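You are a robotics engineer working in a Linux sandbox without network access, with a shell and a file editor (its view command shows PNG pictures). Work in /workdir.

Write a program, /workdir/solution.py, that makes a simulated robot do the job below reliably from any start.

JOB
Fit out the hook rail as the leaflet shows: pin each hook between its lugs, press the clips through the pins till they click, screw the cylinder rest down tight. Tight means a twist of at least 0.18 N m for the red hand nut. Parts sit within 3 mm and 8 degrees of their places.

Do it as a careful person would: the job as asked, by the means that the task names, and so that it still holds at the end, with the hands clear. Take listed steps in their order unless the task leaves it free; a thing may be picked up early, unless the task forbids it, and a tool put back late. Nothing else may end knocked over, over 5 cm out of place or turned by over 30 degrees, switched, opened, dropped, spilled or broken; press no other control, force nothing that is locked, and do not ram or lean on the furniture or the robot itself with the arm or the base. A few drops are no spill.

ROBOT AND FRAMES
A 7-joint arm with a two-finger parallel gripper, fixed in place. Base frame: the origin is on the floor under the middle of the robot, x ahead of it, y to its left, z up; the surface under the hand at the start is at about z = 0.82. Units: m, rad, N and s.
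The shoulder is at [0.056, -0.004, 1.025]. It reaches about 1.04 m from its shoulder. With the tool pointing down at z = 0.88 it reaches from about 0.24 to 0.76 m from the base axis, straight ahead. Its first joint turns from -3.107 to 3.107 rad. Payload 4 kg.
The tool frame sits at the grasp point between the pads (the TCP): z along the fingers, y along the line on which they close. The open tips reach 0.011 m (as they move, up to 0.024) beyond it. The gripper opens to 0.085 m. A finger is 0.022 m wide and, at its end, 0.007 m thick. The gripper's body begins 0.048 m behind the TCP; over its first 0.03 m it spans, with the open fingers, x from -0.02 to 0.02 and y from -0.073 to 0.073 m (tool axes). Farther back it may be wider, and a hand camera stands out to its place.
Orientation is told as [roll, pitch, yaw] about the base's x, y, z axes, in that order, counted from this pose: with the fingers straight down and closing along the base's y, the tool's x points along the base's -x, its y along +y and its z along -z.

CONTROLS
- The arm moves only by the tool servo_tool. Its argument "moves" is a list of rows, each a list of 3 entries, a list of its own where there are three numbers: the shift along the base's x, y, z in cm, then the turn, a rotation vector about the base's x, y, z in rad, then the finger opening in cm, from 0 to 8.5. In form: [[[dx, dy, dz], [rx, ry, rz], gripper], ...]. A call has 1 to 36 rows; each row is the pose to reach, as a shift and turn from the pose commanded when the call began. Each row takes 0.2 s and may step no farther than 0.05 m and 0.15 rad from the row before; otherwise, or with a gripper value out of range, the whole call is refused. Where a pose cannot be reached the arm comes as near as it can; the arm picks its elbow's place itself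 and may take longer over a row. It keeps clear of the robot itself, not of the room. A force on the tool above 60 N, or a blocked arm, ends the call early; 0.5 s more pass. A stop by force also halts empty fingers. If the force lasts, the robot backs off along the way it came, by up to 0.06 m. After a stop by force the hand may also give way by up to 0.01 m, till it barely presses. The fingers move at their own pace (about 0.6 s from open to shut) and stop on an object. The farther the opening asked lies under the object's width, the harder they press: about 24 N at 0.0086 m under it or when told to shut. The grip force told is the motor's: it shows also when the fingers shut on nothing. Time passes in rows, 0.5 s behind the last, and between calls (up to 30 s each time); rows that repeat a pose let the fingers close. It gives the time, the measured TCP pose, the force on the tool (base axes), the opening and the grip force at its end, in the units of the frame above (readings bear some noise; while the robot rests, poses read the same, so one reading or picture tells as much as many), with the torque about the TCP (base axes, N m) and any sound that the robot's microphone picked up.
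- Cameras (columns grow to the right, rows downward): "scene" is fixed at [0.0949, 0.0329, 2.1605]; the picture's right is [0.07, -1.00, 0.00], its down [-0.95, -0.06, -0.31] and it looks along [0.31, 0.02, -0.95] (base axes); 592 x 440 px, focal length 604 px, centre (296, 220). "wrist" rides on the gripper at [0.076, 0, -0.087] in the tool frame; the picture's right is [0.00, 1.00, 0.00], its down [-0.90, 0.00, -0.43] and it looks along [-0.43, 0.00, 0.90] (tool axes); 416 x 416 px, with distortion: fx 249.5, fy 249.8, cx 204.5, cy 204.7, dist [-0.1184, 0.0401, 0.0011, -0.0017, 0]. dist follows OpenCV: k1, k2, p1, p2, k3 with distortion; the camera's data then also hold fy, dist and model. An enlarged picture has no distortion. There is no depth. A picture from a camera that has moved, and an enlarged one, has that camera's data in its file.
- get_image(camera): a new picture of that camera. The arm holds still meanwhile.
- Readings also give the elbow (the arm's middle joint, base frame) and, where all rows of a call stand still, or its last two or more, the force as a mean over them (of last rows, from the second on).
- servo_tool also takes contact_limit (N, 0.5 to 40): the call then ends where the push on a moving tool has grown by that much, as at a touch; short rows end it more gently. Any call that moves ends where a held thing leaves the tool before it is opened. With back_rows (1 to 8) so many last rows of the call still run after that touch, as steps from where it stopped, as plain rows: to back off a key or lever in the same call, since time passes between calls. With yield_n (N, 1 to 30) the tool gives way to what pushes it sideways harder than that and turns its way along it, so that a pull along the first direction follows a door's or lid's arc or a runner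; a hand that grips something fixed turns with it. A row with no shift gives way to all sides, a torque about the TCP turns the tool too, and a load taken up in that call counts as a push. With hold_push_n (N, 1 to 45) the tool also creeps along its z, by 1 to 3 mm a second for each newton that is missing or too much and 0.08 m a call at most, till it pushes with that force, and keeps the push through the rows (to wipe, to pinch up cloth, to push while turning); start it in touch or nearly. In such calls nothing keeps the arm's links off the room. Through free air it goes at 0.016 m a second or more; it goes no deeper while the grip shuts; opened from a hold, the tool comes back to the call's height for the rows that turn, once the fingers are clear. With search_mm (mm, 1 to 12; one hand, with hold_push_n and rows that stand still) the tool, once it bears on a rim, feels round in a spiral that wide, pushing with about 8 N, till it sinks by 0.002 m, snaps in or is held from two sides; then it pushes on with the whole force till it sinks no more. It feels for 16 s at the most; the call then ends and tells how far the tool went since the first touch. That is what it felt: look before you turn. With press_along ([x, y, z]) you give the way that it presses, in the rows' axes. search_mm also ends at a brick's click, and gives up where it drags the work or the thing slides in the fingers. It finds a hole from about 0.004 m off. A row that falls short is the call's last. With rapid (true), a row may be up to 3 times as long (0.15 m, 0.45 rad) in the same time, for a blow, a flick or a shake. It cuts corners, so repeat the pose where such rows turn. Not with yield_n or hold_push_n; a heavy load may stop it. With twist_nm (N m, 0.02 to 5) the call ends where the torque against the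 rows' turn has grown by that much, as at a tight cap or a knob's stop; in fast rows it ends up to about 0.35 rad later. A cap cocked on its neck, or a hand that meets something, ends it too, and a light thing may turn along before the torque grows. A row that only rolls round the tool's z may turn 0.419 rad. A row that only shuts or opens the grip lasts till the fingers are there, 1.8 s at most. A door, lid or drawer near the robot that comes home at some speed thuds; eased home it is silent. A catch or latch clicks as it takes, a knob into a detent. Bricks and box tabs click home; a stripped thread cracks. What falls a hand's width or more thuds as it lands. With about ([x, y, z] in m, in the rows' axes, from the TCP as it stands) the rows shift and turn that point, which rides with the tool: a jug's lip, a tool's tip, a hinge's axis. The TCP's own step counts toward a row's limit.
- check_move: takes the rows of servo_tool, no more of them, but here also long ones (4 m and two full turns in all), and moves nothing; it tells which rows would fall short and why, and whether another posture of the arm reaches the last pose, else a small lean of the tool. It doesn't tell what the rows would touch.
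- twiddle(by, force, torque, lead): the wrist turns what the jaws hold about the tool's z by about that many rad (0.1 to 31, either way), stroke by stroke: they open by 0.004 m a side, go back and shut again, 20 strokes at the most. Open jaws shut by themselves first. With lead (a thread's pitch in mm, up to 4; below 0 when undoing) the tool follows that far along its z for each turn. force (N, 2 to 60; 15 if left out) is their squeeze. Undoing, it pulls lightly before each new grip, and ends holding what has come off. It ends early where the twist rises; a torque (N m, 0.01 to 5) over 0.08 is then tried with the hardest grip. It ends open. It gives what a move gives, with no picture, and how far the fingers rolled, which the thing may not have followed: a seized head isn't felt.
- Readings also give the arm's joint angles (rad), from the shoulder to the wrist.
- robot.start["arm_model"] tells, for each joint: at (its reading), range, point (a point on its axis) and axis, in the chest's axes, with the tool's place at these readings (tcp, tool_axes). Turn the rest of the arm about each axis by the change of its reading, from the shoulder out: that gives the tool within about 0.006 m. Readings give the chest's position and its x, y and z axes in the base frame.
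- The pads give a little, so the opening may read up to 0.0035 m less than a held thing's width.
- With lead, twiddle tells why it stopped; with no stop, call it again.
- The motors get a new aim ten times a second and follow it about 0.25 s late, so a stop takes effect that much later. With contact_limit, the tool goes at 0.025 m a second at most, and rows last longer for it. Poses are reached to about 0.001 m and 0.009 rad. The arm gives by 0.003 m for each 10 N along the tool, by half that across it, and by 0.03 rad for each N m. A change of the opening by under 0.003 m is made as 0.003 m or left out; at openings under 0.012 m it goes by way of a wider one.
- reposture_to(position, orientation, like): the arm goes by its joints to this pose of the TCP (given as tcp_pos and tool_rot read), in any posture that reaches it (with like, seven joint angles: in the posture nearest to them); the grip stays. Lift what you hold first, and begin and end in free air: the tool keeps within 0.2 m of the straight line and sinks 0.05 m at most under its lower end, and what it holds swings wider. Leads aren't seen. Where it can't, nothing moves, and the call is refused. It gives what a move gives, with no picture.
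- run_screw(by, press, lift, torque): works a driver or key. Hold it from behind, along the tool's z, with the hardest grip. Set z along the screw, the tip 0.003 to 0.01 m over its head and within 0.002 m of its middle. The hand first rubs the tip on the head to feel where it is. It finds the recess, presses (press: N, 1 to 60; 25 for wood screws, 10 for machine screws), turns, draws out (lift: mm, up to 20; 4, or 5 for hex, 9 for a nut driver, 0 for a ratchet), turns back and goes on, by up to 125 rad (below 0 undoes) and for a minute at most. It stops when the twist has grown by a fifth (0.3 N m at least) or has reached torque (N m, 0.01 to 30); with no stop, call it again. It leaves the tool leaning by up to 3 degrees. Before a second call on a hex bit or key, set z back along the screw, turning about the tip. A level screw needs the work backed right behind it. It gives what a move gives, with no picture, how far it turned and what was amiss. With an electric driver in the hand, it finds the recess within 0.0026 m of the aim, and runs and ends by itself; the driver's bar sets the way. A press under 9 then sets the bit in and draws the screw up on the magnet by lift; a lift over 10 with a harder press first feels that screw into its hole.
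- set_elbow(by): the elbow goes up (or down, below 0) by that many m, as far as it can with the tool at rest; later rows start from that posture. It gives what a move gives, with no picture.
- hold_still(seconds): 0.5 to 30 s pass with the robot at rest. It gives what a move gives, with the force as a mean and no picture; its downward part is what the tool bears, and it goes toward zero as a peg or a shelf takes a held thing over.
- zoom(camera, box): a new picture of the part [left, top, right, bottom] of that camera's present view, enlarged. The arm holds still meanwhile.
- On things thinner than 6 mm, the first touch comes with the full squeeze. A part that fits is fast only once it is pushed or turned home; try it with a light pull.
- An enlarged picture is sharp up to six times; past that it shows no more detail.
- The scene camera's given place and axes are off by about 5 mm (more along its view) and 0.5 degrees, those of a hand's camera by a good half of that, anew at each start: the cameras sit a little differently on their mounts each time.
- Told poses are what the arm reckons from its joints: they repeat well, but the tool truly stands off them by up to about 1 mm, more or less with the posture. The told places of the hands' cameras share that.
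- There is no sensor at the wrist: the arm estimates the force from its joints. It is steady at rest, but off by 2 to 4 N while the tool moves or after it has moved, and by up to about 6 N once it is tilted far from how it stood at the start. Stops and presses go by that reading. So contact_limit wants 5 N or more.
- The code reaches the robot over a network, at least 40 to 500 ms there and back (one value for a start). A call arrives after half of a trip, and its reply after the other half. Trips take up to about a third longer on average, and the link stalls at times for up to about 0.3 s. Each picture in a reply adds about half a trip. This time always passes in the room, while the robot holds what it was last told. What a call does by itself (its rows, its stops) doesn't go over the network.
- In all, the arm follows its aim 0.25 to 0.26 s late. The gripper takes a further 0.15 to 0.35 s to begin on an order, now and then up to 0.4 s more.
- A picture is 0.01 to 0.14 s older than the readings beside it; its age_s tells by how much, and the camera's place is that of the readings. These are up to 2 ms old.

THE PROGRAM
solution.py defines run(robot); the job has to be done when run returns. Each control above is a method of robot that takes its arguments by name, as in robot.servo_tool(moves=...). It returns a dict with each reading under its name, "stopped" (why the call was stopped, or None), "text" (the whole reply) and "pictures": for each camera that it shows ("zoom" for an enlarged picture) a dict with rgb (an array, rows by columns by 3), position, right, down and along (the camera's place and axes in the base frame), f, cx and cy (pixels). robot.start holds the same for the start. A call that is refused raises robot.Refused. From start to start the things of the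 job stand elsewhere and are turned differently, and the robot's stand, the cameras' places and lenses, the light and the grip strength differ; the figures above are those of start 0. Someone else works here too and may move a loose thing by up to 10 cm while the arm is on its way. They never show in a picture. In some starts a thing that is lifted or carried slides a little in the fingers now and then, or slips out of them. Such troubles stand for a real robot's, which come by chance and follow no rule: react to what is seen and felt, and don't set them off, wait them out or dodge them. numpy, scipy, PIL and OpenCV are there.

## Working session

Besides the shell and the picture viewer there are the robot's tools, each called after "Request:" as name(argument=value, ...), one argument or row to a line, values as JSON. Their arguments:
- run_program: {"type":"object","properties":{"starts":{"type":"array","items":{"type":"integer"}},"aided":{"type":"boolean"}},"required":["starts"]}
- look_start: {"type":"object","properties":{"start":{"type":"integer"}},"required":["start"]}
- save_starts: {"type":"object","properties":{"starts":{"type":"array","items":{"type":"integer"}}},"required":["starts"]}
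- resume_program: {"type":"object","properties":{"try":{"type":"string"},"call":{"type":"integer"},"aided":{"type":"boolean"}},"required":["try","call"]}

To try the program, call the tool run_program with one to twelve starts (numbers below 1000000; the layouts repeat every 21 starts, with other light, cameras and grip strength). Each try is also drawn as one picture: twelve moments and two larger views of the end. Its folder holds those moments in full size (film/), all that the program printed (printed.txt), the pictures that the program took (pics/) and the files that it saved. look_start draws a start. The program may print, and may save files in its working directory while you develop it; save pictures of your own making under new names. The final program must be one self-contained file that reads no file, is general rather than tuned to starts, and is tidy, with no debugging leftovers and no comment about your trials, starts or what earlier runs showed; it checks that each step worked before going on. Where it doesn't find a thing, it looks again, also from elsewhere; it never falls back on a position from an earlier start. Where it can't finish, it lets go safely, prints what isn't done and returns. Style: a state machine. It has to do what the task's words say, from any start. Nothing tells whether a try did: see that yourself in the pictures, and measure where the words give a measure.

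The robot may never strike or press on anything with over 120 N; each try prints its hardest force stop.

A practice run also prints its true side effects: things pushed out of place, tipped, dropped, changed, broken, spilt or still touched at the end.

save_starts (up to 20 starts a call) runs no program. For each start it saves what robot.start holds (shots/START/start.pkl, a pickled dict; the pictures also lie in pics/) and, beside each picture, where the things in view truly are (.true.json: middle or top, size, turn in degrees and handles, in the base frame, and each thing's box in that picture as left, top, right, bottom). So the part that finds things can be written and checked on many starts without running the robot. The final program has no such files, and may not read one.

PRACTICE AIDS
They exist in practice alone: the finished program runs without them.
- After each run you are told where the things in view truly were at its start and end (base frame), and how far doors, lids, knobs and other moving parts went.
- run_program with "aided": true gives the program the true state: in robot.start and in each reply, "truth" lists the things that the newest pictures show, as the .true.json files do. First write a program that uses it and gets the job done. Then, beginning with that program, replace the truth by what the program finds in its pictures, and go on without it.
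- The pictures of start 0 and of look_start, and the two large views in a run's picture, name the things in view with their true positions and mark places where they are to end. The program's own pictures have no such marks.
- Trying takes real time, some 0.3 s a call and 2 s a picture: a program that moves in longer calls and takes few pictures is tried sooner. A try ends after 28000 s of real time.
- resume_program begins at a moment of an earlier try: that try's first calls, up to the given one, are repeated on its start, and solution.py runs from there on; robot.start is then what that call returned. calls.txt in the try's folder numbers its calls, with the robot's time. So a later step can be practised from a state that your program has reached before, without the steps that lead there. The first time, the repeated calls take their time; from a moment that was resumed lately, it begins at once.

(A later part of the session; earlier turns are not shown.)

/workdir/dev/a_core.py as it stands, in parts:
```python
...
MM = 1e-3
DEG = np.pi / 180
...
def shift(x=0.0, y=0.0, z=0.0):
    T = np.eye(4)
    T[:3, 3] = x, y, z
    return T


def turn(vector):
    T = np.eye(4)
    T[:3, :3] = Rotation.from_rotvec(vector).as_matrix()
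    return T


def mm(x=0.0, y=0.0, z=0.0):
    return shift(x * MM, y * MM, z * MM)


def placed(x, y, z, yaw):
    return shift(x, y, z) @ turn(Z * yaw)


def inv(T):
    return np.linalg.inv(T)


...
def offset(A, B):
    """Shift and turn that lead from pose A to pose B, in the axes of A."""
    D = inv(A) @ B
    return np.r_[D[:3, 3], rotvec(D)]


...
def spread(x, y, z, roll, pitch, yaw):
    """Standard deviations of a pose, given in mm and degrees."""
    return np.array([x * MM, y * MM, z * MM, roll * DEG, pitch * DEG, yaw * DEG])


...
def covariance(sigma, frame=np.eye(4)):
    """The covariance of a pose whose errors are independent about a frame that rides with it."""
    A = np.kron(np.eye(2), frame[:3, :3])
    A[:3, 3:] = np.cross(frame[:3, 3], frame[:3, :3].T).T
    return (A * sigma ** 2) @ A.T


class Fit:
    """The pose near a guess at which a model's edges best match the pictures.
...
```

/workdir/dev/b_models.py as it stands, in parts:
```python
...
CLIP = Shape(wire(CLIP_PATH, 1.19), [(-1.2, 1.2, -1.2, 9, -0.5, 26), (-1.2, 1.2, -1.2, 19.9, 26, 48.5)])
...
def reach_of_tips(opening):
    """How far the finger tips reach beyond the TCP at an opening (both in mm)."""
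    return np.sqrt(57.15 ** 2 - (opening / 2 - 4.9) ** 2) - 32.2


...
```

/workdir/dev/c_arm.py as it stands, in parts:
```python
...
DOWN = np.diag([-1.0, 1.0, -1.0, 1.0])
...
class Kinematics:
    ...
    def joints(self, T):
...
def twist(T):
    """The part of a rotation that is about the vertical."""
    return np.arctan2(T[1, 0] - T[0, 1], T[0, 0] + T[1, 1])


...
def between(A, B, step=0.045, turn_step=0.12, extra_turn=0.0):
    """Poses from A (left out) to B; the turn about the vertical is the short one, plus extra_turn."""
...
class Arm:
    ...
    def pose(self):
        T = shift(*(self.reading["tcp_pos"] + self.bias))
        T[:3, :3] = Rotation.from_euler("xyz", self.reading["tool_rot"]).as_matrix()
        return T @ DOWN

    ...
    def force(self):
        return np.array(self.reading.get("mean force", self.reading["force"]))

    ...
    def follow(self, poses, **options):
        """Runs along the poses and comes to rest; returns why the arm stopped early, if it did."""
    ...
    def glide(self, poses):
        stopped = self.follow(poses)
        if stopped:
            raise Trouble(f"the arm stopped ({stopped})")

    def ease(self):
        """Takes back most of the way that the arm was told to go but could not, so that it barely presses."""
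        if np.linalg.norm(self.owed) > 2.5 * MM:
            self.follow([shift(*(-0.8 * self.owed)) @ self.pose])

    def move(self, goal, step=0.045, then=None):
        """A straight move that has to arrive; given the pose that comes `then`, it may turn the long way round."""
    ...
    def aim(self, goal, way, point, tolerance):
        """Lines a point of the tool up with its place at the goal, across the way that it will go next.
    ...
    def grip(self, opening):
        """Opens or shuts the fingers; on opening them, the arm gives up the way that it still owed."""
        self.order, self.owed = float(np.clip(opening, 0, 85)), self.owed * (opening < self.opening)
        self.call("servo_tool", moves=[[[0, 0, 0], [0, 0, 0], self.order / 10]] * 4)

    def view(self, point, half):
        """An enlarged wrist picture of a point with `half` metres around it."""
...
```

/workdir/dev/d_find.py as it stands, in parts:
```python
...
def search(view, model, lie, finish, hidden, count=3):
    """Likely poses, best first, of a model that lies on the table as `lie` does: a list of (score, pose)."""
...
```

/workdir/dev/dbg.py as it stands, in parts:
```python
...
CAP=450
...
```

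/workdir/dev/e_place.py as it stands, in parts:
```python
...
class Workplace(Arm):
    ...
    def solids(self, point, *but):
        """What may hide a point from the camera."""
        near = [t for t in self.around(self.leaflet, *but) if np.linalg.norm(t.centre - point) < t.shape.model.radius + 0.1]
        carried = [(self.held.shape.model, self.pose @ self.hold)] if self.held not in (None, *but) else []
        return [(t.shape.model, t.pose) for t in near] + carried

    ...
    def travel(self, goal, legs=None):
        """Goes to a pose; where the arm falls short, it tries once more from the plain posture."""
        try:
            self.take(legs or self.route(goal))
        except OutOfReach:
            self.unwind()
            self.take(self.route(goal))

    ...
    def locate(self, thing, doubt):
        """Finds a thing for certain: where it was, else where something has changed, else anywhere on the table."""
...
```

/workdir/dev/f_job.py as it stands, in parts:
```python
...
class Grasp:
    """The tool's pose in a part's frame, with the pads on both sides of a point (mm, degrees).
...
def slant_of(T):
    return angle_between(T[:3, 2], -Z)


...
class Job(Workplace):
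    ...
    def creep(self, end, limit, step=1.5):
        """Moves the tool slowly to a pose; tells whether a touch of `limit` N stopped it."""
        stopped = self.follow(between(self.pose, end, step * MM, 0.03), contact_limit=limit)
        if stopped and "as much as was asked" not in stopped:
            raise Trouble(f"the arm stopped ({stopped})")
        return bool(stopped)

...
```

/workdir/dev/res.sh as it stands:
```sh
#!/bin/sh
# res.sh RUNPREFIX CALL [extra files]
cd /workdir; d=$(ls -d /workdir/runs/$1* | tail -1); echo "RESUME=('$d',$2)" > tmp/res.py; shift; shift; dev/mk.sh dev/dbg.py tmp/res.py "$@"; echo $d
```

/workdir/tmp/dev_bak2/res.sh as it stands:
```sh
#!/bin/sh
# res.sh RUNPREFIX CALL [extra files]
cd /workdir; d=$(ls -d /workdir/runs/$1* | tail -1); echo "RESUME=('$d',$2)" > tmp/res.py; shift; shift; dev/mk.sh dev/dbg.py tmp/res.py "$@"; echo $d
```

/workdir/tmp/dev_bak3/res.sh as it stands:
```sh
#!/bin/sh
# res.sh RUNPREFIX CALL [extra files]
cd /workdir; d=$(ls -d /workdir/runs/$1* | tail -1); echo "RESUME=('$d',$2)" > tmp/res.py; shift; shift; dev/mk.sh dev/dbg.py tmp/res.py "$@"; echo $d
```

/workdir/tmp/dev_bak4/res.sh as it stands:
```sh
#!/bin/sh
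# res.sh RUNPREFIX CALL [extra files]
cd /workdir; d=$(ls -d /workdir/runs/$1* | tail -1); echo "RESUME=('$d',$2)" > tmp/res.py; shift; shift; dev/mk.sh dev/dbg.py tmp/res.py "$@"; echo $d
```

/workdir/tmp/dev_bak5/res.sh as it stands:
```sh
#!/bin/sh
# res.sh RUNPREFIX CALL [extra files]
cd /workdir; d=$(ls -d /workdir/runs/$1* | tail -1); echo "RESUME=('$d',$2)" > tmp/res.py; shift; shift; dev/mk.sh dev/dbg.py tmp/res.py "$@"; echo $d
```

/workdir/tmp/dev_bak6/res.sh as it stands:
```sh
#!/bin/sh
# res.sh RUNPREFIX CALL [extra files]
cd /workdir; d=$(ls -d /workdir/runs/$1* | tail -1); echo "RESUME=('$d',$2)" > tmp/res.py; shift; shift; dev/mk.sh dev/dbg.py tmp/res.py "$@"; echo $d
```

```bash
cd /workdir; python3 - <<'E'
import glob,re
for f in sorted(glob.glob('runs/*/log.txt')):
    L=open(f).read().split('\n')[:4000]
    for i,l in enumerate(L):
        if ' grasp ' in l and "('depth', -0.8)" in l:
            out=[];F=[]
            for m in L[i+1:i+60]:
                if 'TROUBLE' in m: out.append('T:'+m.split('TROUBLE')[1][:60]); break
                if '== check' in m: out.append('OK'); break
                if 'hold change' in m: out.append('hold g'+m.split('grip')[1][:5])
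                x=re.search(r'F \[(.*?)\].* w (.*)',m)
                if x and len(F)<5 and not out: F.append((x.group(1).split()[-1],x.group(2)))
            print(f[5:16],l[:7],l.split('grasp')[1][:62],' '.join(a+'@'+b for a,b in F),out)
E
```

```text
040_start9/ [343]    [[0, 6, 24], 48.2, 6.0, 0, 90, 90, ('depth', -0.8)] gap 60 sl 0.7@53.2 13.9@53.9 15.54@47.9 6.55@47.9 ['hold g 16.5', 'hold g 16.5', 'OK']
040_start9/ [422]    [[0, 6, 24], 48.2, 6.0, 180, -90, -90, ('depth', -0.8)] gap 6  ['T: the right clip is no longer where it was']
040_start9/ [452]    [[0, 6, 24], 48.2, 6.0, 0, 90, 90, ('depth', -0.8)] gap 60 sl 6.7@53.2 10.76@53.9 11.88@47.9 5.72@47.6 ['hold g 21.4', 'hold g 20.2', 'OK']
040_start9/ [478]    [[0, 6, 24], 48.2, 6.0, 180, -90, -90, ('depth', -0.8)] gap 6 15.73@51.4 16.51@47.6 5.75@47.6 0.2@43.0 ['T: the arm stopped (stopped in row 8: the held thing left the ']
040_start9/ [514]    [[0, 6, 24], 48.2, 6.0, 180, -90, -90, ('depth', -0.8)] gap 6 14.58@53.9 16.16@47.9 5.88@47.9 -0.3@52.2 ['T: the arm stopped (stopped in row 4: the held thing left the ']
040_start9/ [552]    [[0, 6, 24], 48.2, 6.0, 180, -90, -90, ('depth', -0.8)] gap 6 2.7@53.2 12.74@53.9 16.31@44.4 ['T: the fingers did not close on the right clip as they should']
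040_start9/ [575]    [[0, 6, 24], 48.2, 6.0, 180, -90, -90, ('depth', -0.8)] gap 6 2.4@53.2 11.98@53.9 13.17@47.9 6.08@47.9 ['hold g 20.4', 'hold g 20.8', 'OK']
040_start9/ [602]    [[0, 6, 24], 48.2, 6.0, 0, 90, 90, ('depth', -0.8)] gap 60 sl 4.48@53.2 9.04@53.9 10.37@47.9 6.8@47.9 ['hold g 21.4', 'hold g 20.5', 'T: the arm stopped (stopped in row 8: the held thing left the ']
040_start9/ [642]    [[0, 6, 24], 48.2, 6.0, 180, -90, -90, ('depth', -0.8)] gap 6 5.69@53.2 16.43@53.9 17.5@47.6 9.08@47.6 ['hold g 20.1', 'hold g 19.9', 'OK']
040_start9/ [720]    [[0, 6, 24], 48.2, 6.0, 180, -90, -90, ('depth', -0.8)] gap 6 1.@53.2 11.51@53.9 12.98@47.9 6.31@47.9 ['hold g 16.6', 'hold g 16.0', 'OK']
040_start9/ [802]    [[0, 6, 24], 48.2, 6.0, 180, -90, -90, ('depth', -0.8)] gap 6 1.@53.2 11.53@53.9 12.55@47.9 5.56@47.9 ['hold g 21.2', 'T: the arm stopped (stopped in row 9: the held thing left the ']
040_start9/ [841]    [[0.0, 9.4, 31.0], 21.3, 7, 0, 0, 90, ('depth', -0.8)] gap 33 5.36@26.2 10.49@26.9 11.97@21.3 5.4@21.3 ['hold g 20.3', 'hold g 20.1', 'OK']
042_start12 [194]    [[0, 6, 24], 48.2, 6.0, 0, 90, 90, ('depth', -0.8)] gap 60 sl 5.75@53.6 16.05@51.2 17.23@47.6 5.99@47.6 ['hold g 17.6', 'hold g 17.1', 'T: the arm stopped (stopped in row 4: the held thing left the ']
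042_start12 [244]    [[0.0, 9.4, 31.0], 21.3, 7, 180, 0, -90, ('depth', -0.8)] gap 3.71@26.4 6.2@26.0 15.24@26.8 14.96@21.6 5.96@21.6 ['hold g 18.0', 'hold g 17.5', 'OK']
042_start14 [282]    [[0, 6, 24], 48.2, 6.0, 180, -90, -90, ('depth', -0.8)] gap 6 -0.3@53.2 13.@54.0 14.74@48.0 6.07@48.0 ['hold g 17.8', 'hold g 16.6', 'OK']
042_start14 [532]    [[0, 6, 24], 48.2, 6.0, 180, -90, -90, ('depth', -0.8)] gap 6 17.28@52.0 20.27@48.0 6.26@48.0 ['hold g 21.3', 'hold g 21.1', 'OK']
052_start16 [706]    [[0.0, 9.4, 31.0], 21.3, 7, 0, 0, -90, ('depth', -0.8)] gap 3 -0.7@26.4 10.2@21.6 8.97@21.2 5.81@18.5 ['hold g 0.0 ', 'T: the right clip was not made out in the fingers']
052_start16 [763]    [[0.0, 9.4, 31.0], 21.3, 7, 0, 0, -90, ('depth', -0.8)] gap 3 0.7@26.0 11.78@26.8 10.71@21.2 ['hold g 17.7', 'hold g 18.1', 'OK']
052_start16 [944]    [[0, 6, 24], 48.2, 6.0, 0, 90, 90, ('depth', -0.8)] gap 60 sl -0.2@53.2 11.03@54.9 12.94@47.6 5.58@47.6 -2.4@39.3 ['T: the arm stopped (stopped in row 4: the held thing left the ']
052_start16 [984]    [[0, 6, 24], 48.2, 6.0, 180, -90, -90, ('depth', -0.8)] gap 6 -0.9@53.2 9.73@54.9 9.99@47.6 ['hold g 17.1', 'hold g 17.3', 'OK']
052_start18 [251]    [[0, 6, 24], 48.2, 6.0, 0, 90, 90, ('depth', -0.8)] gap 60 sl -0.6@53.2 8.28@54.4 10.16@48.0 ['hold g 5.4 ', 'hold g 4.8 ', 'OK']
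054_start16 [763]    [[0.0, 9.4, 31.0], 21.3, 7, 0, 0, -90, ('depth', -0.8)] gap 3 16.66@21.6 16.23@21.2 7.12@17.5 ['T: the right clip was not made out in the fingers']
054_start16 [812]    [[0.0, 9.4, 31.0], 21.3, 7, 0, 0, -90, ('depth', -0.8)] gap 3 -1.3@26.0 10.08@26.4 10.71@21.2 6.@17.5 ['hold g 0.1 ', 'T: the right clip was not made out in the fingers']
054_start16 [869]    [[0, 6, 24], 48.2, 6.0, 180, -90, 90, ('depth', -0.8)] gap 60 0.1@53.2 10.58@54.0 13.13@48.0 5.22@48.0 ['hold g 17.8', 'hold g 17.3', 'OK']
054_start16 [974]    [[0, 6, 24], 48.2, 6.0, 0, 90, 90, ('depth', -0.8)] gap 60 sl -1.4@53.2 12.66@55.3 12.67@48.0 4.56@48.0 ['hold g 17.7', 'T: the arm stopped (stopped in row 6: the held thing left the ']
054_start16 [1016]   [[0.0, 9.4, 31.0], 21.3, 7, 180, 0, -90, ('depth', -0.8)] gap -0.5@26.4 11.74@26.8 12.24@21.2 6.79@17.5 ['hold g 0.1 ', 'T: the right clip was not made out in the fingers']
054_start16 [1056]   [[0.0, 9.4, 31.0], 21.3, 7, 0, 0, 90, ('depth', -0.8)] gap 33 4.15@26.4 18.06@27.2 18.76@21.2 7.01@17.9 ['hold g 0.2 ', 'T: the right clip was not made out in the fingers']
054_start16 [1099]   [[0.0, 9.4, 31.0], 21.3, 7, 0, 0, 90, ('depth', -0.8)] gap 33 1.2@26.8 13.41@27.2 13.1@21.2 4.6@21.2 -2.96@15.2 ['T: the arm stopped (stopped in row 9: the held thing left the ']
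054_start16 [1139]   [[0.0, 9.4, 31.0], 21.3, 7, 0, 0, 90, ('depth', -0.8)] gap 33 0.6@26.8 13.12@27.2 13.35@21.2 -1.4@12.7 ['T: the arm stopped (stopped in row 3: the held thing left the ']
054_start16 [1180]   [[0.0, 9.4, 31.0], 21.3, 7, 0, 0, 90, ('depth', -0.8)] gap 33 -0.4@26.0 12.44@26.8 11.22@21.2 0.@15.6 ['T: the arm stopped (stopped in row 3: the held thing left the ']
```

```bash
cd /workdir; cat > tmp/x4.py <<'E'

def trial(j,kind,press,under,pitch=0,ease=True,pre=5):
    p=j.part
    spot,roll=(((0,9.45,31),21.3),0) if kind=='w' else (((0,9.45,37.8),21.3),0) if kind=='c' else (((0,6,24),48.2),90)
    opts=[p.pose@Grasp(*spot,0,spin,-roll if spin else roll,lean,depth=-0.8).tool for spin in (0,180) for lean in (90,-90)]
    T=min((T for T in opts if slant_of(T)<0.5),key=lambda T:abs(j.kinematics.joints(T)[6])); W=spot[1]
    T=placed(*T[:3,3],twist(T@DOWN))@DOWN
    tip=reach_of_tips(W)
    if pitch: T=T@mm(z=tip)@turn(Y*pitch*DEG)@mm(np.sign(pitch)*(6 if abs(pitch)>4 else 0),0,-tip); T=mm(z=11*np.sin(abs(pitch)*DEG)*(0.45 if abs(pitch)>4 else 1))@T
    j.grip(W+pre)
    if np.linalg.norm(j.pose[:3,3]-T[:3,3])>0.06 or np.linalg.norm(offset(j.pose,T)[3:])>0.6: j.travel(mm(z=25)@T)
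    else: j.move(mm(z=25)@T)
    j.move(mm(z=3)@T,8*MM); j.aim(mm(z=3)@T,-Z,np.zeros(3),0.5); f0=j.force[2]
    j.creep(mm(z=-5)@T,5,0.7); z0=j.pose[2,3]
    if press: j.glide([mm(z=-press)@j.pose])
    f1=j.force[2]; j.grip(W-under); w1=j.opening; f2=j.force[2]; g=j.reading['finger_force']
    if ease: j.ease()
    w2=j.opening; j.follow([mm(z=k)@j.pose for k in (4,8,12,16,20)]); w3=j.opening
    j.follow([mm(x,y)@j.pose for x,y in ((20,0),(0,20),(-20,0),(0,-20),(0,0))]); w4=j.opening
    ok=w4>W-1.2 and j.reading['finger_force']>2
    print(kind,press,under,pitch,ease,'F',np.array([f1-f0,f2-f0]).round(1),'g',g,'w',np.array([w1,w2,w3,w4]).round(1),'z',round((z0-T[2,3])*1000,1),'OK' if ok else 'lost',flush=True)
    if ok: j.move(mm(z=3)@T,8*MM); j.creep(mm(z=-1)@T,5,1)
    j.grip(W+12); j.glide(between(j.pose,mm(z=30)@T,10*MM))
    v=j.view(p.centre,0.05); lev=inv(p.pose)@shift(*p.centre)
    f=Fit([v],CLIP.model,p.pose,covariance(spread(4,4,.1,.1,.1,10),lev),j.solids(p.centre,p))
    if f.quality>0.5: p.pose=f.pose
    else: j.locate(p,False)
def EXPERIMENT(j):
    global CAP; CAP=1400
    for rep in range(2):
      for a in (('w',6,3.5),('w',6,1.5),('w',2,3.5),('w',0,3.5),('w',12,3.5),('w',6,21),('c',6,3.5),('w',6,3.5,2),('w',6,3.5,-2),('w',6,3.5,8),('w',6,3.5,-8),('w',6,3.5,20),('w',6,3.5,0,False),
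                ('l',6,3.5),('l',6,1.5),('l',0,3.5),('l',12,3.5),('l',6,3.5,8)):
        try: trial(j,*a)
        except Trouble as e: print(a,e); j.grip(60); j.follow([mm(z=20)@j.pose]); j.locate(j.part,False)
E
dev/res.sh 052_start16 763 tmp/x4.py
```

```text
/workdir/runs/052_start16
```

Request:
resume_program(
  try="052_start16",
  call=763,
  aided=true,
)

```text
start 16: the program ran to its end; ended at 2585 s after 643 calls; force stops 0; side effects: none; picture: runs/055_start16/film.png
truly, at the start (base frame, m): cylinder hook middle [0.057, 0.512, 0.873], turned -80.0 degrees; clevis pin middle [0.275, 0.228, 0.831], turned -51.0 degrees; hose hook middle [0.047, 0.577, 0.865], turned -80.0 degrees; clevis pin middle [0.379, 0.246, 0.845], turned 81.0 degrees; cylinder rest middle [0.262, 0.437, 0.828], turned 14.0 degrees; hitch clip middle [0.431, 0.224, 0.852], turned -9.0 degrees; hitch clip middle [0.439, 0.279, 0.852], turned -9.0 degrees; red hand nut middle [0.185, 0.329, 0.83], turned 23.0 degrees; pin block middle [0.379, 0.25, 0.832], turned -9.0 degrees
truly, at the end (base frame, m): cylinder hook middle [0.266, 0.534, 0.931], turned -45.0 degrees; clevis pin middle [0.42, 0.393, 0.901], turned 134.0 degrees; hose hook middle [0.416, 0.387, 0.923], turned -46.0 degrees; clevis pin middle [0.275, 0.538, 0.901], turned -47.0 degrees; cylinder rest middle [0.262, 0.438, 0.828], turned 13.0 degrees; hitch clip middle [0.348, 0.35, 0.821], turned 20.0 degrees; red hand nut middle [0.185, 0.329, 0.83], turned 23.0 degrees; pin block middle [0.379, 0.251, 0.832], turned -8.0 degrees; leaflet middle [0.467, 0.608, 0.953], turned -54.0 degrees; hook block middle [0.06, 0.546, 0.829], turned -80.0 degrees
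('w', 6, 3.5) the arm fell short
('w', 6, 1.5) the arm fell short
('w', 2, 3.5) the arm fell short
w 0 3.5 0 True F [-15.7 -16.2] g 0.1 w [17.5 17.5 17.9 17.5] z 4.2 lost
('w', 12, 3.5) the arm fell short
('w', 6, 21) the arm fell short
c 6 3.5 0 True F [6.5 7. ] g 0.1 w [17.2 17.2 17.5 17.2] z 2.8 lost
('w', 6, 3.5, 2) the arm fell short
w 6 3.5 -2 True F [-10.9 -11.8] g 0.0 w [17.5 17.5 17.5 17.5] z 5.3 lost
('w', 6, 3.5, 8) the arm fell short
w 6 3.5 -8 True F [13.  11.9] g 1.4 w [18.9 18.9 18.9 18.9] z -2.2 lost
w 6 3.5 20 True F [13.5 13.1] g 0.1 w [17.9 17.9 17.9 17.9] z -2.1 lost
w 6 3.5 0 False F [12.2 13.3] g 17.9 w [21.2 21.2 10.8 17.5] z -2.4 lost
l 6 3.5 0 True F [14.2 16.9] g 17.8 w [48.  47.6 47.6 47.6] z -3.1 OK
l 6 1.5 0 True F [16.5 16.2] g 22.7 w [48.  47.6 47.6 47.6] z -2.8 OK
l 0 3.5 0 True F [3.8 6.1] g 18.0 w [48. 48. 48. 48.] z -2.7 OK
l 12 3.5 0 True F [22.7 24.2] g 17.6 w [47.6 47.6 47.6 47.6] z -2.9 OK
l 6 3.5 8 True F [16.6 16. ] g 18.3 w [47.2 47.2 38.7 44.9] z -2.7 lost
('w', 6, 3.5) the arm fell short
w 6 1.5 0 True F [-4.  -3.6] g 0.0 w [19.6 19.6 19.6 19.6] z 2.9 lost
('w', 2, 3.5) the arm fell short
w 0 3.5 0 True F [ -9.5 -10.3] g 0.0 w [17.2 17.2 17.2 17.2] z 2.6 lost
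w 12 3.5 0 True F [12.8 12.5] g 0.0 w [17.2 17.2 17.2 17.2] z 3.3 lost
('w', 6, 21) the arm fell short
c 6 3.5 0 True F [4.8 6.9] g 0.3 w [17.5 17.5 17.5 17.5] z 1.1 lost
('w', 6, 3.5, 2) the arm fell short
('w', 6, 3.5, -2) the arm fell short
('w', 6, 3.5, 8) the arm fell short
w 6 3.5 -8 True F [11.5 10.4] g 16.7 w [18.9 17.9 17.9 17.9] z -1.4 lost
w 6 3.5 20 True F [12.1 13.8] g 3.6 w [18.5 17.9 16.8 16.8] z -2.5 lost
w 6 3.5 0 False F [11.8 13.8] g 0.3 w [18.9 18.9 17.5 17.5] z -2.6 lost
l 6 3.5 0 True F [13.  13.6] g 17.5 w [48. 48. 48. 48.] z -3.2 OK
l 6 1.5 0 True F [16.  15.4] g 22.4 w [47.6 47.6 47.6 54.3] z -2.9 OK
l 0 3.5 0 True F [ 0.5 -0.1] g 18.5 w [48. 48. 48. 48.] z -2.2 OK
l 12 3.5 0 True F [23.3 23.9] g 17.8 w [48. 48. 48. 48.] z -1.2 OK
l 6 3.5 8 True F [13.  14.7] g 16.7 w [47.2 47.2 47.2 47.2] z -1.6 OK
```

```bash
cd /workdir; wc -l dev/*.py solution.py; cat dev/mk.sh; ls
```

```text
   349 dev/a_core.py
   165 dev/b_models.py
    61 dev/ba.py
    32 dev/ba2.py
    16 dev/ba3.py
   224 dev/c_arm.py
    85 dev/calib.py
   262 dev/d_find.py
   122 dev/dbg.py
    44 dev/drop.py
    12 dev/e1.py
    32 dev/e2.py
    36 dev/e3.py
   427 dev/e_place.py
   743 dev/f_job.py
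    74 dev/lib0.py
    25 dev/tools.py
    14 dev/x1.py
    19 dev/x2.py
    14 dev/x3.py
  2327 solution.py
  5083 total
#!/bin/sh
cd /workdir; cat dev/a_core.py dev/b_models.py dev/c_arm.py dev/d_find.py dev/e_place.py $(ls dev/f_job.py 2>/dev/null) "$@" > solution.py; python3 -c "import ast;ast.parse(open('solution.py').read())"
dev
pics
runs
shots
solution.py
start0
tmp
```

```bash
cd /workdir; sed -n 1,420p dev/f_job.py
```

```text
# ---------------------------------------------------------------- ways to take a part and to set it down

STEEPEST = 62 * DEG
REGRASP = 10


class Grasp:
    """The tool's pose in a part's frame, with the pads on both sides of a point (mm, degrees).

    Without spin the pads close along y and the camera is toward -x; a lean below zero tips the hand toward
    its camera. side shifts the pads toward the camera, and depth is how far their tips pass the point.
    A depth below zero makes it a pinch: the tips press on what the part lies on, so as not to ride over it.
    """

    def __init__(self, point, width, cost, spin=0, roll=0, lean=0, side=0, depth=8):
        R = Rotation.from_euler("ZXY", (spin, roll, lean), degrees=True).as_rotvec()
        self.tool = mm(*point) @ turn(R) @ DOWN @ mm(side, 0, depth - reach_of_tips(width))
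        self.point, self.width, self.cost, self.pinch = np.array(point) * MM, width, cost, depth < 0

    @lru_cache(maxsize=None)
    def fits(self, shape):
        """Whether the hand, a little open, comes to this grasp without meeting the rest of the part."""
        part = Obstacles([Thing("", shape, pose=np.eye(4))], -np.inf)
        return all(part.clearance(hand_shape(round(self.width + 7)), self.tool @ mm(z=-back)) > 0 for back in (0, 15, 30))


def grasps_all_round(point, width, depths, spin=0, roll=0, cost=3, leans=range(0, 360, 15)):
    """Grasps from all sides across one line, also with the corners of the pads, for a part that has fallen anyhow."""
    return [Grasp(point, width, cost + (max(depths) - depth) / 2 + abs(side) / 5, spin + flip, -roll if flip else roll, lean,
                  side * (11 - min(depth, 6)), depth)
            for flip, lean, side, depth in product((0, 180), leans, (0, -1, 1), depths)]


def hook_grasps(point, depths, flats, edges):
    """By its faces from above; a fallen hook also by its eye, by the flats of its strap, or across its edges."""
    grasps = [Grasp(point, 12, 0.7 * (spin > 0) + abs(lean) / 40 + (depth < max(depths)), spin, lean=lean, depth=depth)
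              for spin, lean, depth in product((-90, 90), (0, -12, 12, -25, 25, -40, 40), depths)]
    for spot in ((0, 0, 4), *edges):
        grasps += grasps_all_round(spot, 12, (8, 4), 90)
    for spot, width, roll in [((0, 0, 0), 26, 0), ((0, -6, 0), 26, 90), *flats]:
        grasps += grasps_all_round(spot, width, (4.4, 3), 0, roll)
    return grasps


def pin_grasps():
    """By the head, to push it in; by the shank or by its ends, to lay it down the right way up."""
    grasps = [Grasp((-HEAD_LENGTH / 2, 0, 0), 2 * HEAD_RADIUS, 0.6 * (way < 0) + abs(side - 8) / 10 + (6 - depth) / 2,
                    90 - 90 * way, roll * way, lean * way, side * way, depth)
              for roll, way, lean, side, depth in product((0, -5, 5, -10, 10, -14, 14, -20, 20, -30, 30), (1, -1),
                                                          (0, -3, -6, -12, -20, -30), (8, 10, 3), (6, 4.5, 3, 2))]
    slants = [(0, 3.5), *product((-35, -15, 15, 35, 45, 55, 75), (3.2, 4.5))]
    for x, roll, way, (lean, depth) in product((19, 32), range(0, 360, 15), (1, -1), slants):
        grasps.append(Grasp((x, 0, 0), 2 * SHANK_RADIUS, 5.2 - depth / 2 + (x > 19), 90 - 90 * way, roll * way, lean * way,
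                            np.sign(lean) * (11 - depth) * way, depth))
    for roll in range(0, 360, 30):
        grasps += [Grasp((16.4, 0, 0), HEAD_LENGTH + PIN_LENGTH, 5, spin, 0, roll, depth=3) for spin in (-90, 90)]
    return grasps


def clip_grasps():
    """The pads reach well down the straight leg, which keeps the clip upright while it is pressed.

    A fallen clip is also taken across its loop from any side, by its faces, or with a pinch where it lies flat.
    """
    loop, legs = (LOOP, 21.3), ((0, 3.9, 3), 10.2)
    grasps = [Grasp(*loop, 0.7 * (way > 0) + abs(lean - 10) / 25 + (15 - depth) / 2, 90 - 90 * way, 0, lean * way, -side * way, depth)
              for way, lean, (depth, side) in product((1, -1), (10, 7, 15, 22, 30, 40), ((15, 8), (13, 8), (11, 7), (8, 3)))]
    grasps += grasps_all_round(*loop, (7, 5, 3.5), cost=5) + grasps_all_round(*legs, (5,), cost=7)
    grasps += grasps_all_round(LOOP, 2.4, (9, 6, 2), 90, cost=5)
    for y, z in ((4, 18), (4, 4), (18, 38), (9, 46), (0, 34)):
        grasps += grasps_all_round((0, y, z), 2.4, (2.5,), 90, cost=8)
    pinches = [(((0, y, 24), 48.2), 90, 6 + abs(y - 6) / 8) for y in (6, 2, 10)]
    pinches += [(((0, 9.45, z), 21.3), 0, cost) for z, cost in ((31, 7), (37.8, 9), (44, 10))]
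    return grasps + [Grasp(*spot, cost, spin, -roll if spin else roll, lean, depth=-0.8)
                     for (spot, roll, cost), spin, lean in product(pinches, (0, 180), (90, -90))]


def rest_grasps():
    """By the band from above; a fallen rest also by the band from any side, or by its plate."""
    spots = {a: apply(shift(y=-182.4) @ turn(Z * a * DEG), (0, 148.5, 12)) for a in (0, -9.5, 9.5, -17, 17)}
    grasps = [Grasp(spot, 3.2, abs(a) / 12 + abs(lean) / 30, a + spin, lean=lean, depth=depth) for a, spot in spots.items()
              for spin, (lean, depth) in product((0, 180), ((0, 6.5), (-15, 3.5), (15, 3.5), (-30, 2), (30, 2)))]
    for a in (-9.5, 9.5, -17, 17):
        grasps += grasps_all_round(spots[a] - 4 * Z, 3.2, (4,), a, cost=4)
    for y in (0, -18):
        grasps += grasps_all_round((0, y, 2), 30, (4, 0.8), 90, cost=4)
    return grasps + grasps_all_round((0, 0, 2), REST_THICKNESS, (8,), 0, 90, 4)


def nut_grasps():
    """Between the lobes or across two of them, and from any side, since the nut may have fallen over."""
    grasps = grasps_all_round((0, 0, 10), NUT_HEIGHT, (5,), 0, 90, 5)
    for spin in range(0, 360, 30):
        width, cost = (30.3, 0.5) if spin % 60 else (26.5, 0)
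        grasps += [Grasp((0, 0, 14), width, cost + abs(lean) / 30 + (11 - depth) / 5, spin, 0, lean, depth=depth)
                   for lean, depth in product((0, -8, 8, -15, 15, -22, 22), (11, 8, 5.5))]
        grasps += grasps_all_round((0, 0, 13.5), width, (7, 4), spin, cost=cost + 2) if spin < 180 else []
    return grasps


class Goal:
    """A pose for a part, reached along `way` over the last `run` mm; the hand may slant by `slant` at most.

    Its seat costs nothing; any other place costs the more, the more regrasps are still to come. leads_on tells
    whether the part can be taken on to a cheaper goal from its landing, the worst place where it may come to lie
    (None while that is not known).
    """

    def __init__(self, pose, run, way=-Z, cost=0.0, slant=STEEPEST, leads_on=None):
        self.pose, self.run, self.way, self.cost, self.slant = pose, run * MM, way, cost, slant
        self.final, self.snug = cost == 0, cost < REGRASP
        self.leads_on, self.landing = self.final or leads_on, pose

    def short(self, pose):
        """How far a pose lies before the goal, along the way."""
        return (self.pose[:3, 3] - pose[:3, 3]) @ self.way

    def before(self, distance):
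        return shift(*(-distance * self.way)) @ self.pose


class Step:
    """A step of the leaflet: a part, its seat on the rail, and the point of the part that goes in first.

    The part is pushed in with `push` N, and is in once it is less than `slack` mm from its seat.
    """

    def __init__(self, part, seat, run, grasps, push, slack, lead=(0, 0, 0), way=-Z):
        self.part, self.seat, self.run, self.way = part, seat, run, way
        self.grasps, self.push, self.slack, self.lead = grasps, push, slack * MM, np.array(lead) * MM
        self.attempts, self.fast = 0, False


def slant_of(T):
    return angle_between(T[:3, 2], -Z)


# ---------------------------------------------------------------- the job

BACK_OFF = 40
TIGHT = 0.3
PATIENCE = 24


class Job(Workplace):
    """The state machine. Each state is a method that returns the next one, or raises Trouble."""

    def __init__(self, robot):
        super().__init__(robot)
        hooks = [hook_grasps((0, -8, 68), (27, 18), [((0, -13, 52), 35.9, 0), ((0, 3, 28), 4, 0)], [(0, 3, 35), (0, -13, 72)]),
                 hook_grasps((0, -5, 37), (21, 11), [((0, -26, 55), 4, 0), ((0, -11, 38), 4, 90)], [(0, -8, 37), (0, -26, 54)])]
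        pins, clips, self.steps = pin_grasps(), clip_grasps(), []
        for k, side in enumerate((-1, 1)):
            pin = mm(side * (LUG_CENTRE + LUG_OUTER + 0.5), 0, PIN_LEVEL - 0.3) @ turn(Z * np.pi * k)
            self.steps += [Step(self.hooks[k], mm(side * LUG_CENTRE, -0.7, PIN_LEVEL), 32, hooks[k], 5, 5, (0, 0, -13)),
                           Step(self.pins[k], pin, PIN_LENGTH + 4, pins, 10, 3, (PIN_LENGTH, 0, 0), X),
                           Step(self.clips[k], pin @ mm(CROSS_HOLE, 0, -12), 22, clips, 5, 3)]
        self.steps += [Step(self.rest, mm(z=RAIL_TOP), 21, rest_grasps(), 5, 3),
                       Step(self.nut, mm(z=RAIL_TOP + REST_THICKNESS), 18, nut_grasps(), 5, 10)]
        self.step = self.grasp = self.goal = self.back = None
        self.goals, self.gap, self.daring, self.straight_on = [], 85, 0.0, False
        self.setbacks, self.surveyed = 0, False

    @property
    def part(self):
        return self.step.part

    def run(self):
        state = self.survey
        while state:
            try:
                state = state()
            except Trouble as trouble:
                print(f"Trouble: {trouble}.")
                self.setbacks += 1
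                if self.step:
                    self.step.attempts += 1
                spent = self.setbacks > 12 or self.step and self.step.attempts > PATIENCE + 6
                state = None if state == self.finish else self.finish if spent else self.recover
        undone = [step.part.name for step in self.steps if not step.part.fitted]
        print(f"Not done: {', '.join(undone)}." if undone else "The hook rail is fitted out.")

    # ------------------------------------------------------------ planning

    def seat(self, step):
        """Where the part of a step belongs; a clip belongs in its pin as that really lies."""
        seat = self.rail.pose @ step.seat
        if step.part in self.clips:
            seat[:2, 3] = apply(self.pins[self.clips.index(step.part)].pose, np.array([CROSS_HOLE, 0, 3]) * MM)[:2]
        return Goal(seat, step.run, seat[:3, :3] @ step.way)

    def engaged(self):
        """Whether the part is on its way into its seat, so that it can only go on or back."""
        seat, pose = self.seat(self.step), self.part.pose
        short = seat.short(pose)
        return (self.part in [*self.pins, *self.clips, self.nut] and short < seat.run - 5 * MM
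                and np.linalg.norm(apply(pose, self.step.lead) - apply(seat.before(short), self.step.lead)) < 3.5 * MM
                and angle_between(pose[:3, :3] @ self.step.way, seat.way) < 15 * DEG)

    def seated(self, step):
        miss = offset(self.seat(step).pose, step.part.pose)
        turned = angle_between(step.part.pose[:3, 2], Z) if step.part is self.nut else np.linalg.norm(miss[3:])
        clicked = step.fast and step.part in self.clips
        return np.linalg.norm(miss[:3]) < (3 if clicked else 2.2) * MM and turned < 6.5 * DEG

    def free_spot(self):
        """A place on the table before the rail that has room round it and is easy to reach."""
        obstacles = Obstacles(self.around(self.part))
        spots = [placed(*(self.rail.pose @ mm(x, y))[:2, 3], TABLE, 0) for x in range(-280, 281, 40) for y in (-110, -150, -190)]
        return max(spots, key=lambda T: obstacles.clearance(NUT, T, 0, 0.11) - abs(np.linalg.norm(T[:2, 3]) - 0.5) / 2
                   - max(self.kinematics.bearing(T[:3, 3]) - MAST + 20 * DEG, 0) / 6
                   - np.linalg.norm(T[:3, 3] - self.part.centre) / 20)

    def ledges(self):
        """Goals at which a clip lies flat on the rail or on a block's base, its loop out in the air for the pads to get round.

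        A brink is a frame on an edge or just inside a corner, with its x pointing outward.
        """
        def corner(x, y, z, way):
            return mm(x, y, z) @ turn(Z * way * DEG) @ mm(-6)

        brinks = [(self.rail, turn(Z * way * DEG) @ mm(RAIL_END, 0, RAIL_TOP)) for way in (0, 180)]
        brinks += [(self.rail, corner(side * SHELF_SIDE, SHELF_FRONT, RAIL_TOP, side * a - 90)) for side in (-1, 1) for a in (35, 45, 55)]
        for block, quarter in product(self.around(*self.loose[2:], self.rail, self.leaflet), range(4)):
            x, y, z = block.shape.halves[0][[quarter % 2, 1 - quarter % 2, 2]] / MM
            spots = [corner(x, y, 2 * z, 45), *(mm(x, share * y, 2 * z) for share in (-0.7, -0.35, 0, 0.35, 0.7))]
            brinks += [(block, turn(Z * quarter * np.pi / 2) @ spot) for spot in spots]
        obstacles, goals = Obstacles(self.around(self.part)), []
        for (thing, brink), (way, regrasps) in product(brinks, ((np.pi, 1), (0, 3))):
            T = thing.pose @ brink @ mm(z=3.2) @ turn(Y * np.pi / 2) @ turn(Z * way) @ mm(0, -6.5, -30)
            if obstacles.clearance(CLIP, T) > 1.9 * MM:
                goals.append(Goal(T, 10, cost=REGRASP * regrasps + 3 * np.linalg.norm(T[:3, 3] - self.part.centre)))
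                goals[-1].landing = mm(z=-2) @ T @ mm(z=-2)
        return goals

    def list_goals(self):
        """Where the part may go next, cheapest first: its seat, or another place from which it is taken anew.

        A clip can be let go aslant, to fall on the face that is to be next to the hook. Failing all else, a part
        that lies in a tight place is brought into the open.
        """
        part, seat, run, spot = self.part, self.seat(self.step), self.step.run, self.free_spot()

        def on_table(lie, regrasps, leads_on=None, height=1.5):
            lie = shift(*-apply(lie, part.shape.model.centre)[:2], height * MM - lowest(part.shape, lie)) @ lie
            return [Goal(spot @ turn(Z * a * DEG) @ lie, 10, cost=REGRASP * regrasps, leads_on=leads_on) for a in range(0, 360, 30)]

        goals = [seat]
        if part is self.nut:
            goals = [Goal(seat.pose @ turn(Z * a * DEG), run, slant=6 * DEG) for a in range(0, 360, 15)]
        elif part in self.pins and not self.engaged():
            goals.append(Goal(seat.before(18 * MM), run - 18, seat.way, REGRASP / 2, leads_on=True))
        elif part in self.clips:
            goals += [Goal(seat.pose @ turn(Z * a * DEG), run, seat.way, REGRASP / 2) for a in (-20, 20) if not self.engaged()]
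            goals += self.ledges()
            for (tilt, regrasps), roll in product(((-15, 2.5), (15, 4.5)), range(0, 360, 45)):
                goals += on_table(turn(Y * tilt * DEG) @ turn(X * roll * DEG), regrasps, leads_on=True, height=5)
        for regrasps, lies in enumerate([*part.rests, [part.pose]], 1):
            goals += [goal for lie in lies for goal in on_table(lie, regrasps)]
        obstacles = Obstacles(self.around(part))
        if (obstacles.clearance(part.shape, part.pose, 0, 0.07) < obstacles.clearance(NUT, spot, 0, 0.07) - 25 * MM
                or abs(np.linalg.norm(part.centre[:2]) - 0.5) > 0.15):
            goals += on_table(part.pose, len(part.rests) + 2, leads_on=True)
        return sorted(goals, key=lambda goal: goal.cost)

    def obstacles(self, level=TABLE):
        """What the hand must keep clear of at a part that seems to lie on some level."""
        return Obstacles(self.around(self.part), min(level, TABLE))

    def effort(self, obstacles, T, width, end):
        """The cost of working at a tool pose, and the opening with which to come and go; None if it cannot be done.

        The hand comes or goes with open fingers along its own z, and with shut ones to the pose `end`.
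        """
        back, least = T @ mm(z=-BACK_OFF), (0.8 - self.daring) * MM
        room = obstacles.clearance(hand_shape(round(width)), T)
        if room < least:
            return None
        strain = max(self.kinematics.strain(P) for P in (T, back, end, shift(z=15 * MM) @ end))
        if strain >= 1 + self.daring / 2:
            return None
        room = min([room] + [obstacles.clearance(hand_shape(round(width)), P) for P in between(T, end, 10 * MM)])
        for gap, needed in ((width + 12, 1.5 * MM), (width + 7, least)):
            free = min(room, *(obstacles.clearance(hand_shape(round(gap)), P) for P in [T, *between(T, back, 10 * MM)]))
            if free > needed:
                return strain + (slant_of(T) / (40 * DEG)) ** 2 + 0.5 * max(2.5 - free / MM, 0) + 0.3 * (gap < width + 10), gap
        return None

    def best_goal(self, goals, hold, width, limit=np.inf):
        """The cheapest goal under a limit for a part that is held so: (cost, goal, opening), or None."""
        obstacles, best, tool = self.obstacles(), None, inv(hold)
        for goal in goals:
            if goal.cost >= limit:
                break
            if goal.leads_on is False or slant_of(goal.pose @ tool) > goal.slant + self.daring * 10 * DEG:
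                continue
            effort = self.effort(obstacles, goal.pose @ tool, width, goal.before(goal.run) @ tool)
            if effort and goal.cost + effort[0] < limit:
                if goal.leads_on is None:
                    goal.leads_on = bool(self.best_grasp(goal.landing, [g for g in self.goals if g.cost < goal.cost - 4], True))
                if goal.leads_on:
                    limit = goal.cost + effort[0]
                    best = limit, goal, effort[1]
        return best

    def best_grasp(self, pose, goals, any_will_do=False, out=25 * MM * Z):
        """The cheapest grasp that takes the part from a pose to one of the goals: (grasp, opening), or None."""
        obstacles, best, limit = self.obstacles(lowest(self.part.shape, pose)), None, np.inf
        options = [(slant_of(pose @ grasp.tool), grasp) for grasp in self.step.grasps]
        options = [(grasp.cost + (slant / (40 * DEG)) ** 2, grasp) for slant, grasp in options if slant < STEEPEST]
        for least, grasp in sorted(options, key=lambda option: option[0]):
            if least >= limit or (best and any_will_do):
                break
            T = pose @ grasp.tool
            effort = grasp.fits(self.part.shape) and self.effort(obstacles, T, grasp.width, shift(*out) @ T)
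            onward = effort and self.best_goal(goals, inv(grasp.tool), grasp.width, limit - grasp.cost - effort[0])
            if onward:
                best, limit = (grasp, effort[1]), grasp.cost + effort[0] + onward[0]
        return best

    def plan(self):
        """Chooses a grasp, at need with less room to spare; tells whether there is one."""
        part, seat, engaged = self.part, self.seat(self.step), self.engaged()
        short = max(seat.short(part.pose), 0)
        lined_up = part is self.nut or np.linalg.norm(offset(seat.pose, part.pose)[3:]) < 35 * DEG
        for self.daring in (0.0, 0.7):
            self.goals = self.list_goals()
            if engaged and lined_up:
                onward = [Goal(g.pose, short / MM + 1.5, g.way, slant=g.slant) for g in self.goals if g.final]
                best = self.best_grasp(part.pose, onward, out=0 * Z)
                if best:
                    self.goals, self.straight_on = onward, True
                    self.grasp, self.gap = best
                    return True
            best = self.best_grasp(part.pose, self.goals, out=(short - seat.run) * seat.way if engaged else 25 * MM * Z)
            if best:
                self.straight_on = False
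                self.grasp, self.gap = best
                return True
        return False

    def plan_drag(self):
        """A tool pose with the shut fingertips on top of the part, and a shift that draws it into the open.

        Where it is hemmed in, a short nudge has to do, another way each time.
        """
        part, model, hand = self.part, self.part.shape.model, hand_shape(0)
        others, itself = self.obstacles(), Obstacles([part], -np.inf)

        def room(move):
            return others.clearance(part.shape, shift(*move) @ part.pose, 0, 50 * MM)

        def merit(move):
            return room(move) - np.linalg.norm(move) / 8 - abs(np.linalg.norm((part.centre + move)[:2]) - 0.5) / 3

        moves = [apply(turn(Z * a * DEG), X * distance * MM) for a in range(0, 360, 15) for distance in (25, 45, 70)]
        least = min(room(0 * X), 3 * MM) - 2 * MM
        moves = sorted((m for m in moves if all(room(m * share) > least for share in np.arange(1, 9) / 8)), key=merit)[::-1]
        nudges = [apply(turn(Z * (2.4 * self.step.attempts + a * DEG)), X * 12 * MM) for a in range(0, 360, 45)]
        tops = np.maximum(model.n1 @ part.pose[2, :3], model.n2 @ part.pose[2, :3]) > 0.8
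        spots = apply(part.pose, (model.a + model.b)[tops] / 2)
        spots = spots[np.linspace(0, len(spots) - 1, min(len(spots), 16)).astype(int)]
        spots = spots[np.argsort(np.linalg.norm((spots - part.centre)[:, :2], axis=1))]
        for choice, lean, spot, spin in product((moves[:12], nudges), (0, 20, -20, 35, 50, 65), spots, range(0, 360, 20)):
            T = Grasp(spot / MM, 0, 0, spin, 0, lean, 11 * np.sign(lean), 0).tool
            way_in = [mm(z=4) @ T @ mm(z=-back) for back in range(0, BACK_OFF + 1, 10)]
            if (all(self.kinematics.strain(P) < 1 for P in way_in[::4]) and itself.clearance(hand, way_in[0]) > 2 * MM
                    and all(others.clearance(hand, P) > 1 * MM for P in [T, *way_in])):
                for move in choice:
                    end = shift(*move) @ T
                    way_out = [*between(T, end, 8 * MM), mm(z=8) @ end @ mm(z=-BACK_OFF)]
                    if self.kinematics.strain(way_out[-1]) < 1 and all(others.clearance(hand, P) > 1 * MM for P in way_out):
                        return T, move
        raise Trouble(f"there is no way to take the {part.name}")

    def way_up(self):
        """Tool poses that lift the held part, after drawing it from under the rail if need be."""
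        obstacles, low = Obstacles(self.around(self.part.holder)), shift(z=8 * MM) @ self.pose
        least = min(self.room(obstacles, low) - 1 * MM, 3 * MM)
        for distance, a in product((0, 15, 30, 45, 60), np.arange(12) * 30 * DEG):
            aside = mm(distance * np.cos(a), distance * np.sin(a)) @ low
            poses = between(low, aside, 8 * MM) + between(aside, shift(z=0.07) @ aside, 8 * MM)
            if all(self.room(obstacles, T) > least for T in poses) and self.kinematics.strain(aside) < 1:
                return [low, aside, shift(z=18 * MM) @ aside] if distance else [shift(z=18 * MM) @ low]
        return [shift(z=18 * MM) @ low]

    # ------------------------------------------------------------ small moves and looks

    def creep(self, end, limit, step=1.5):
        """Moves the tool slowly to a pose; tells whether a touch of `limit` N stopped it."""
        stopped = self.follow(between(self.pose, end, step * MM, 0.03), contact_limit=limit)
        if stopped and "as much as was asked" not in stopped:
            raise Trouble(f"the arm stopped ({stopped})")
        return bool(stopped)

    def feel_round(self, way):
        """Leads a part that bears on a rim round in a widening spiral, with a growing push along the way."""
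        side = unit(np.cross(way, self.pose[:3, 1]))
        turns = np.arange(24)[:, None]
        steps = way * np.minimum(1 + 0.7 * turns, 6) + np.minimum(0.5 + 0.15 * turns, 2) * (
            side * np.cos(0.8 * turns) + np.cross(way, side) * np.sin(0.8 * turns))
        self.ease()
        self.glide([mm(*step) @ self.pose for step in [*steps, way * 6]])

    def slide_in(self):
        """Pushes the part along the way of its goal, feeling past rims; tells how far before the goal it stopped."""
        goal, step = self.goal, self.step
        beyond = 0 if goal.way[2] > -0.5 and not goal.final else 6 if self.part in [*self.pins, *self.hooks] and goal.final else 3.5
        for tries_left in (2, 1, 0):
            distance = goal.short(self.pose @ self.hold) + beyond * MM
            self.creep(shift(*(goal.way * distance)) @ self.pose, step.push if goal.snug else 5)
            short = goal.short(self.pose @ self.hold)
            if short < step.slack or not (tries_left and goal.snug) or self.part in self.clips:
                break
            self.feel_round(goal.way)
            if goal.short(self.pose @ self.hold) > short - 1 * MM:
                break
        return short
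```

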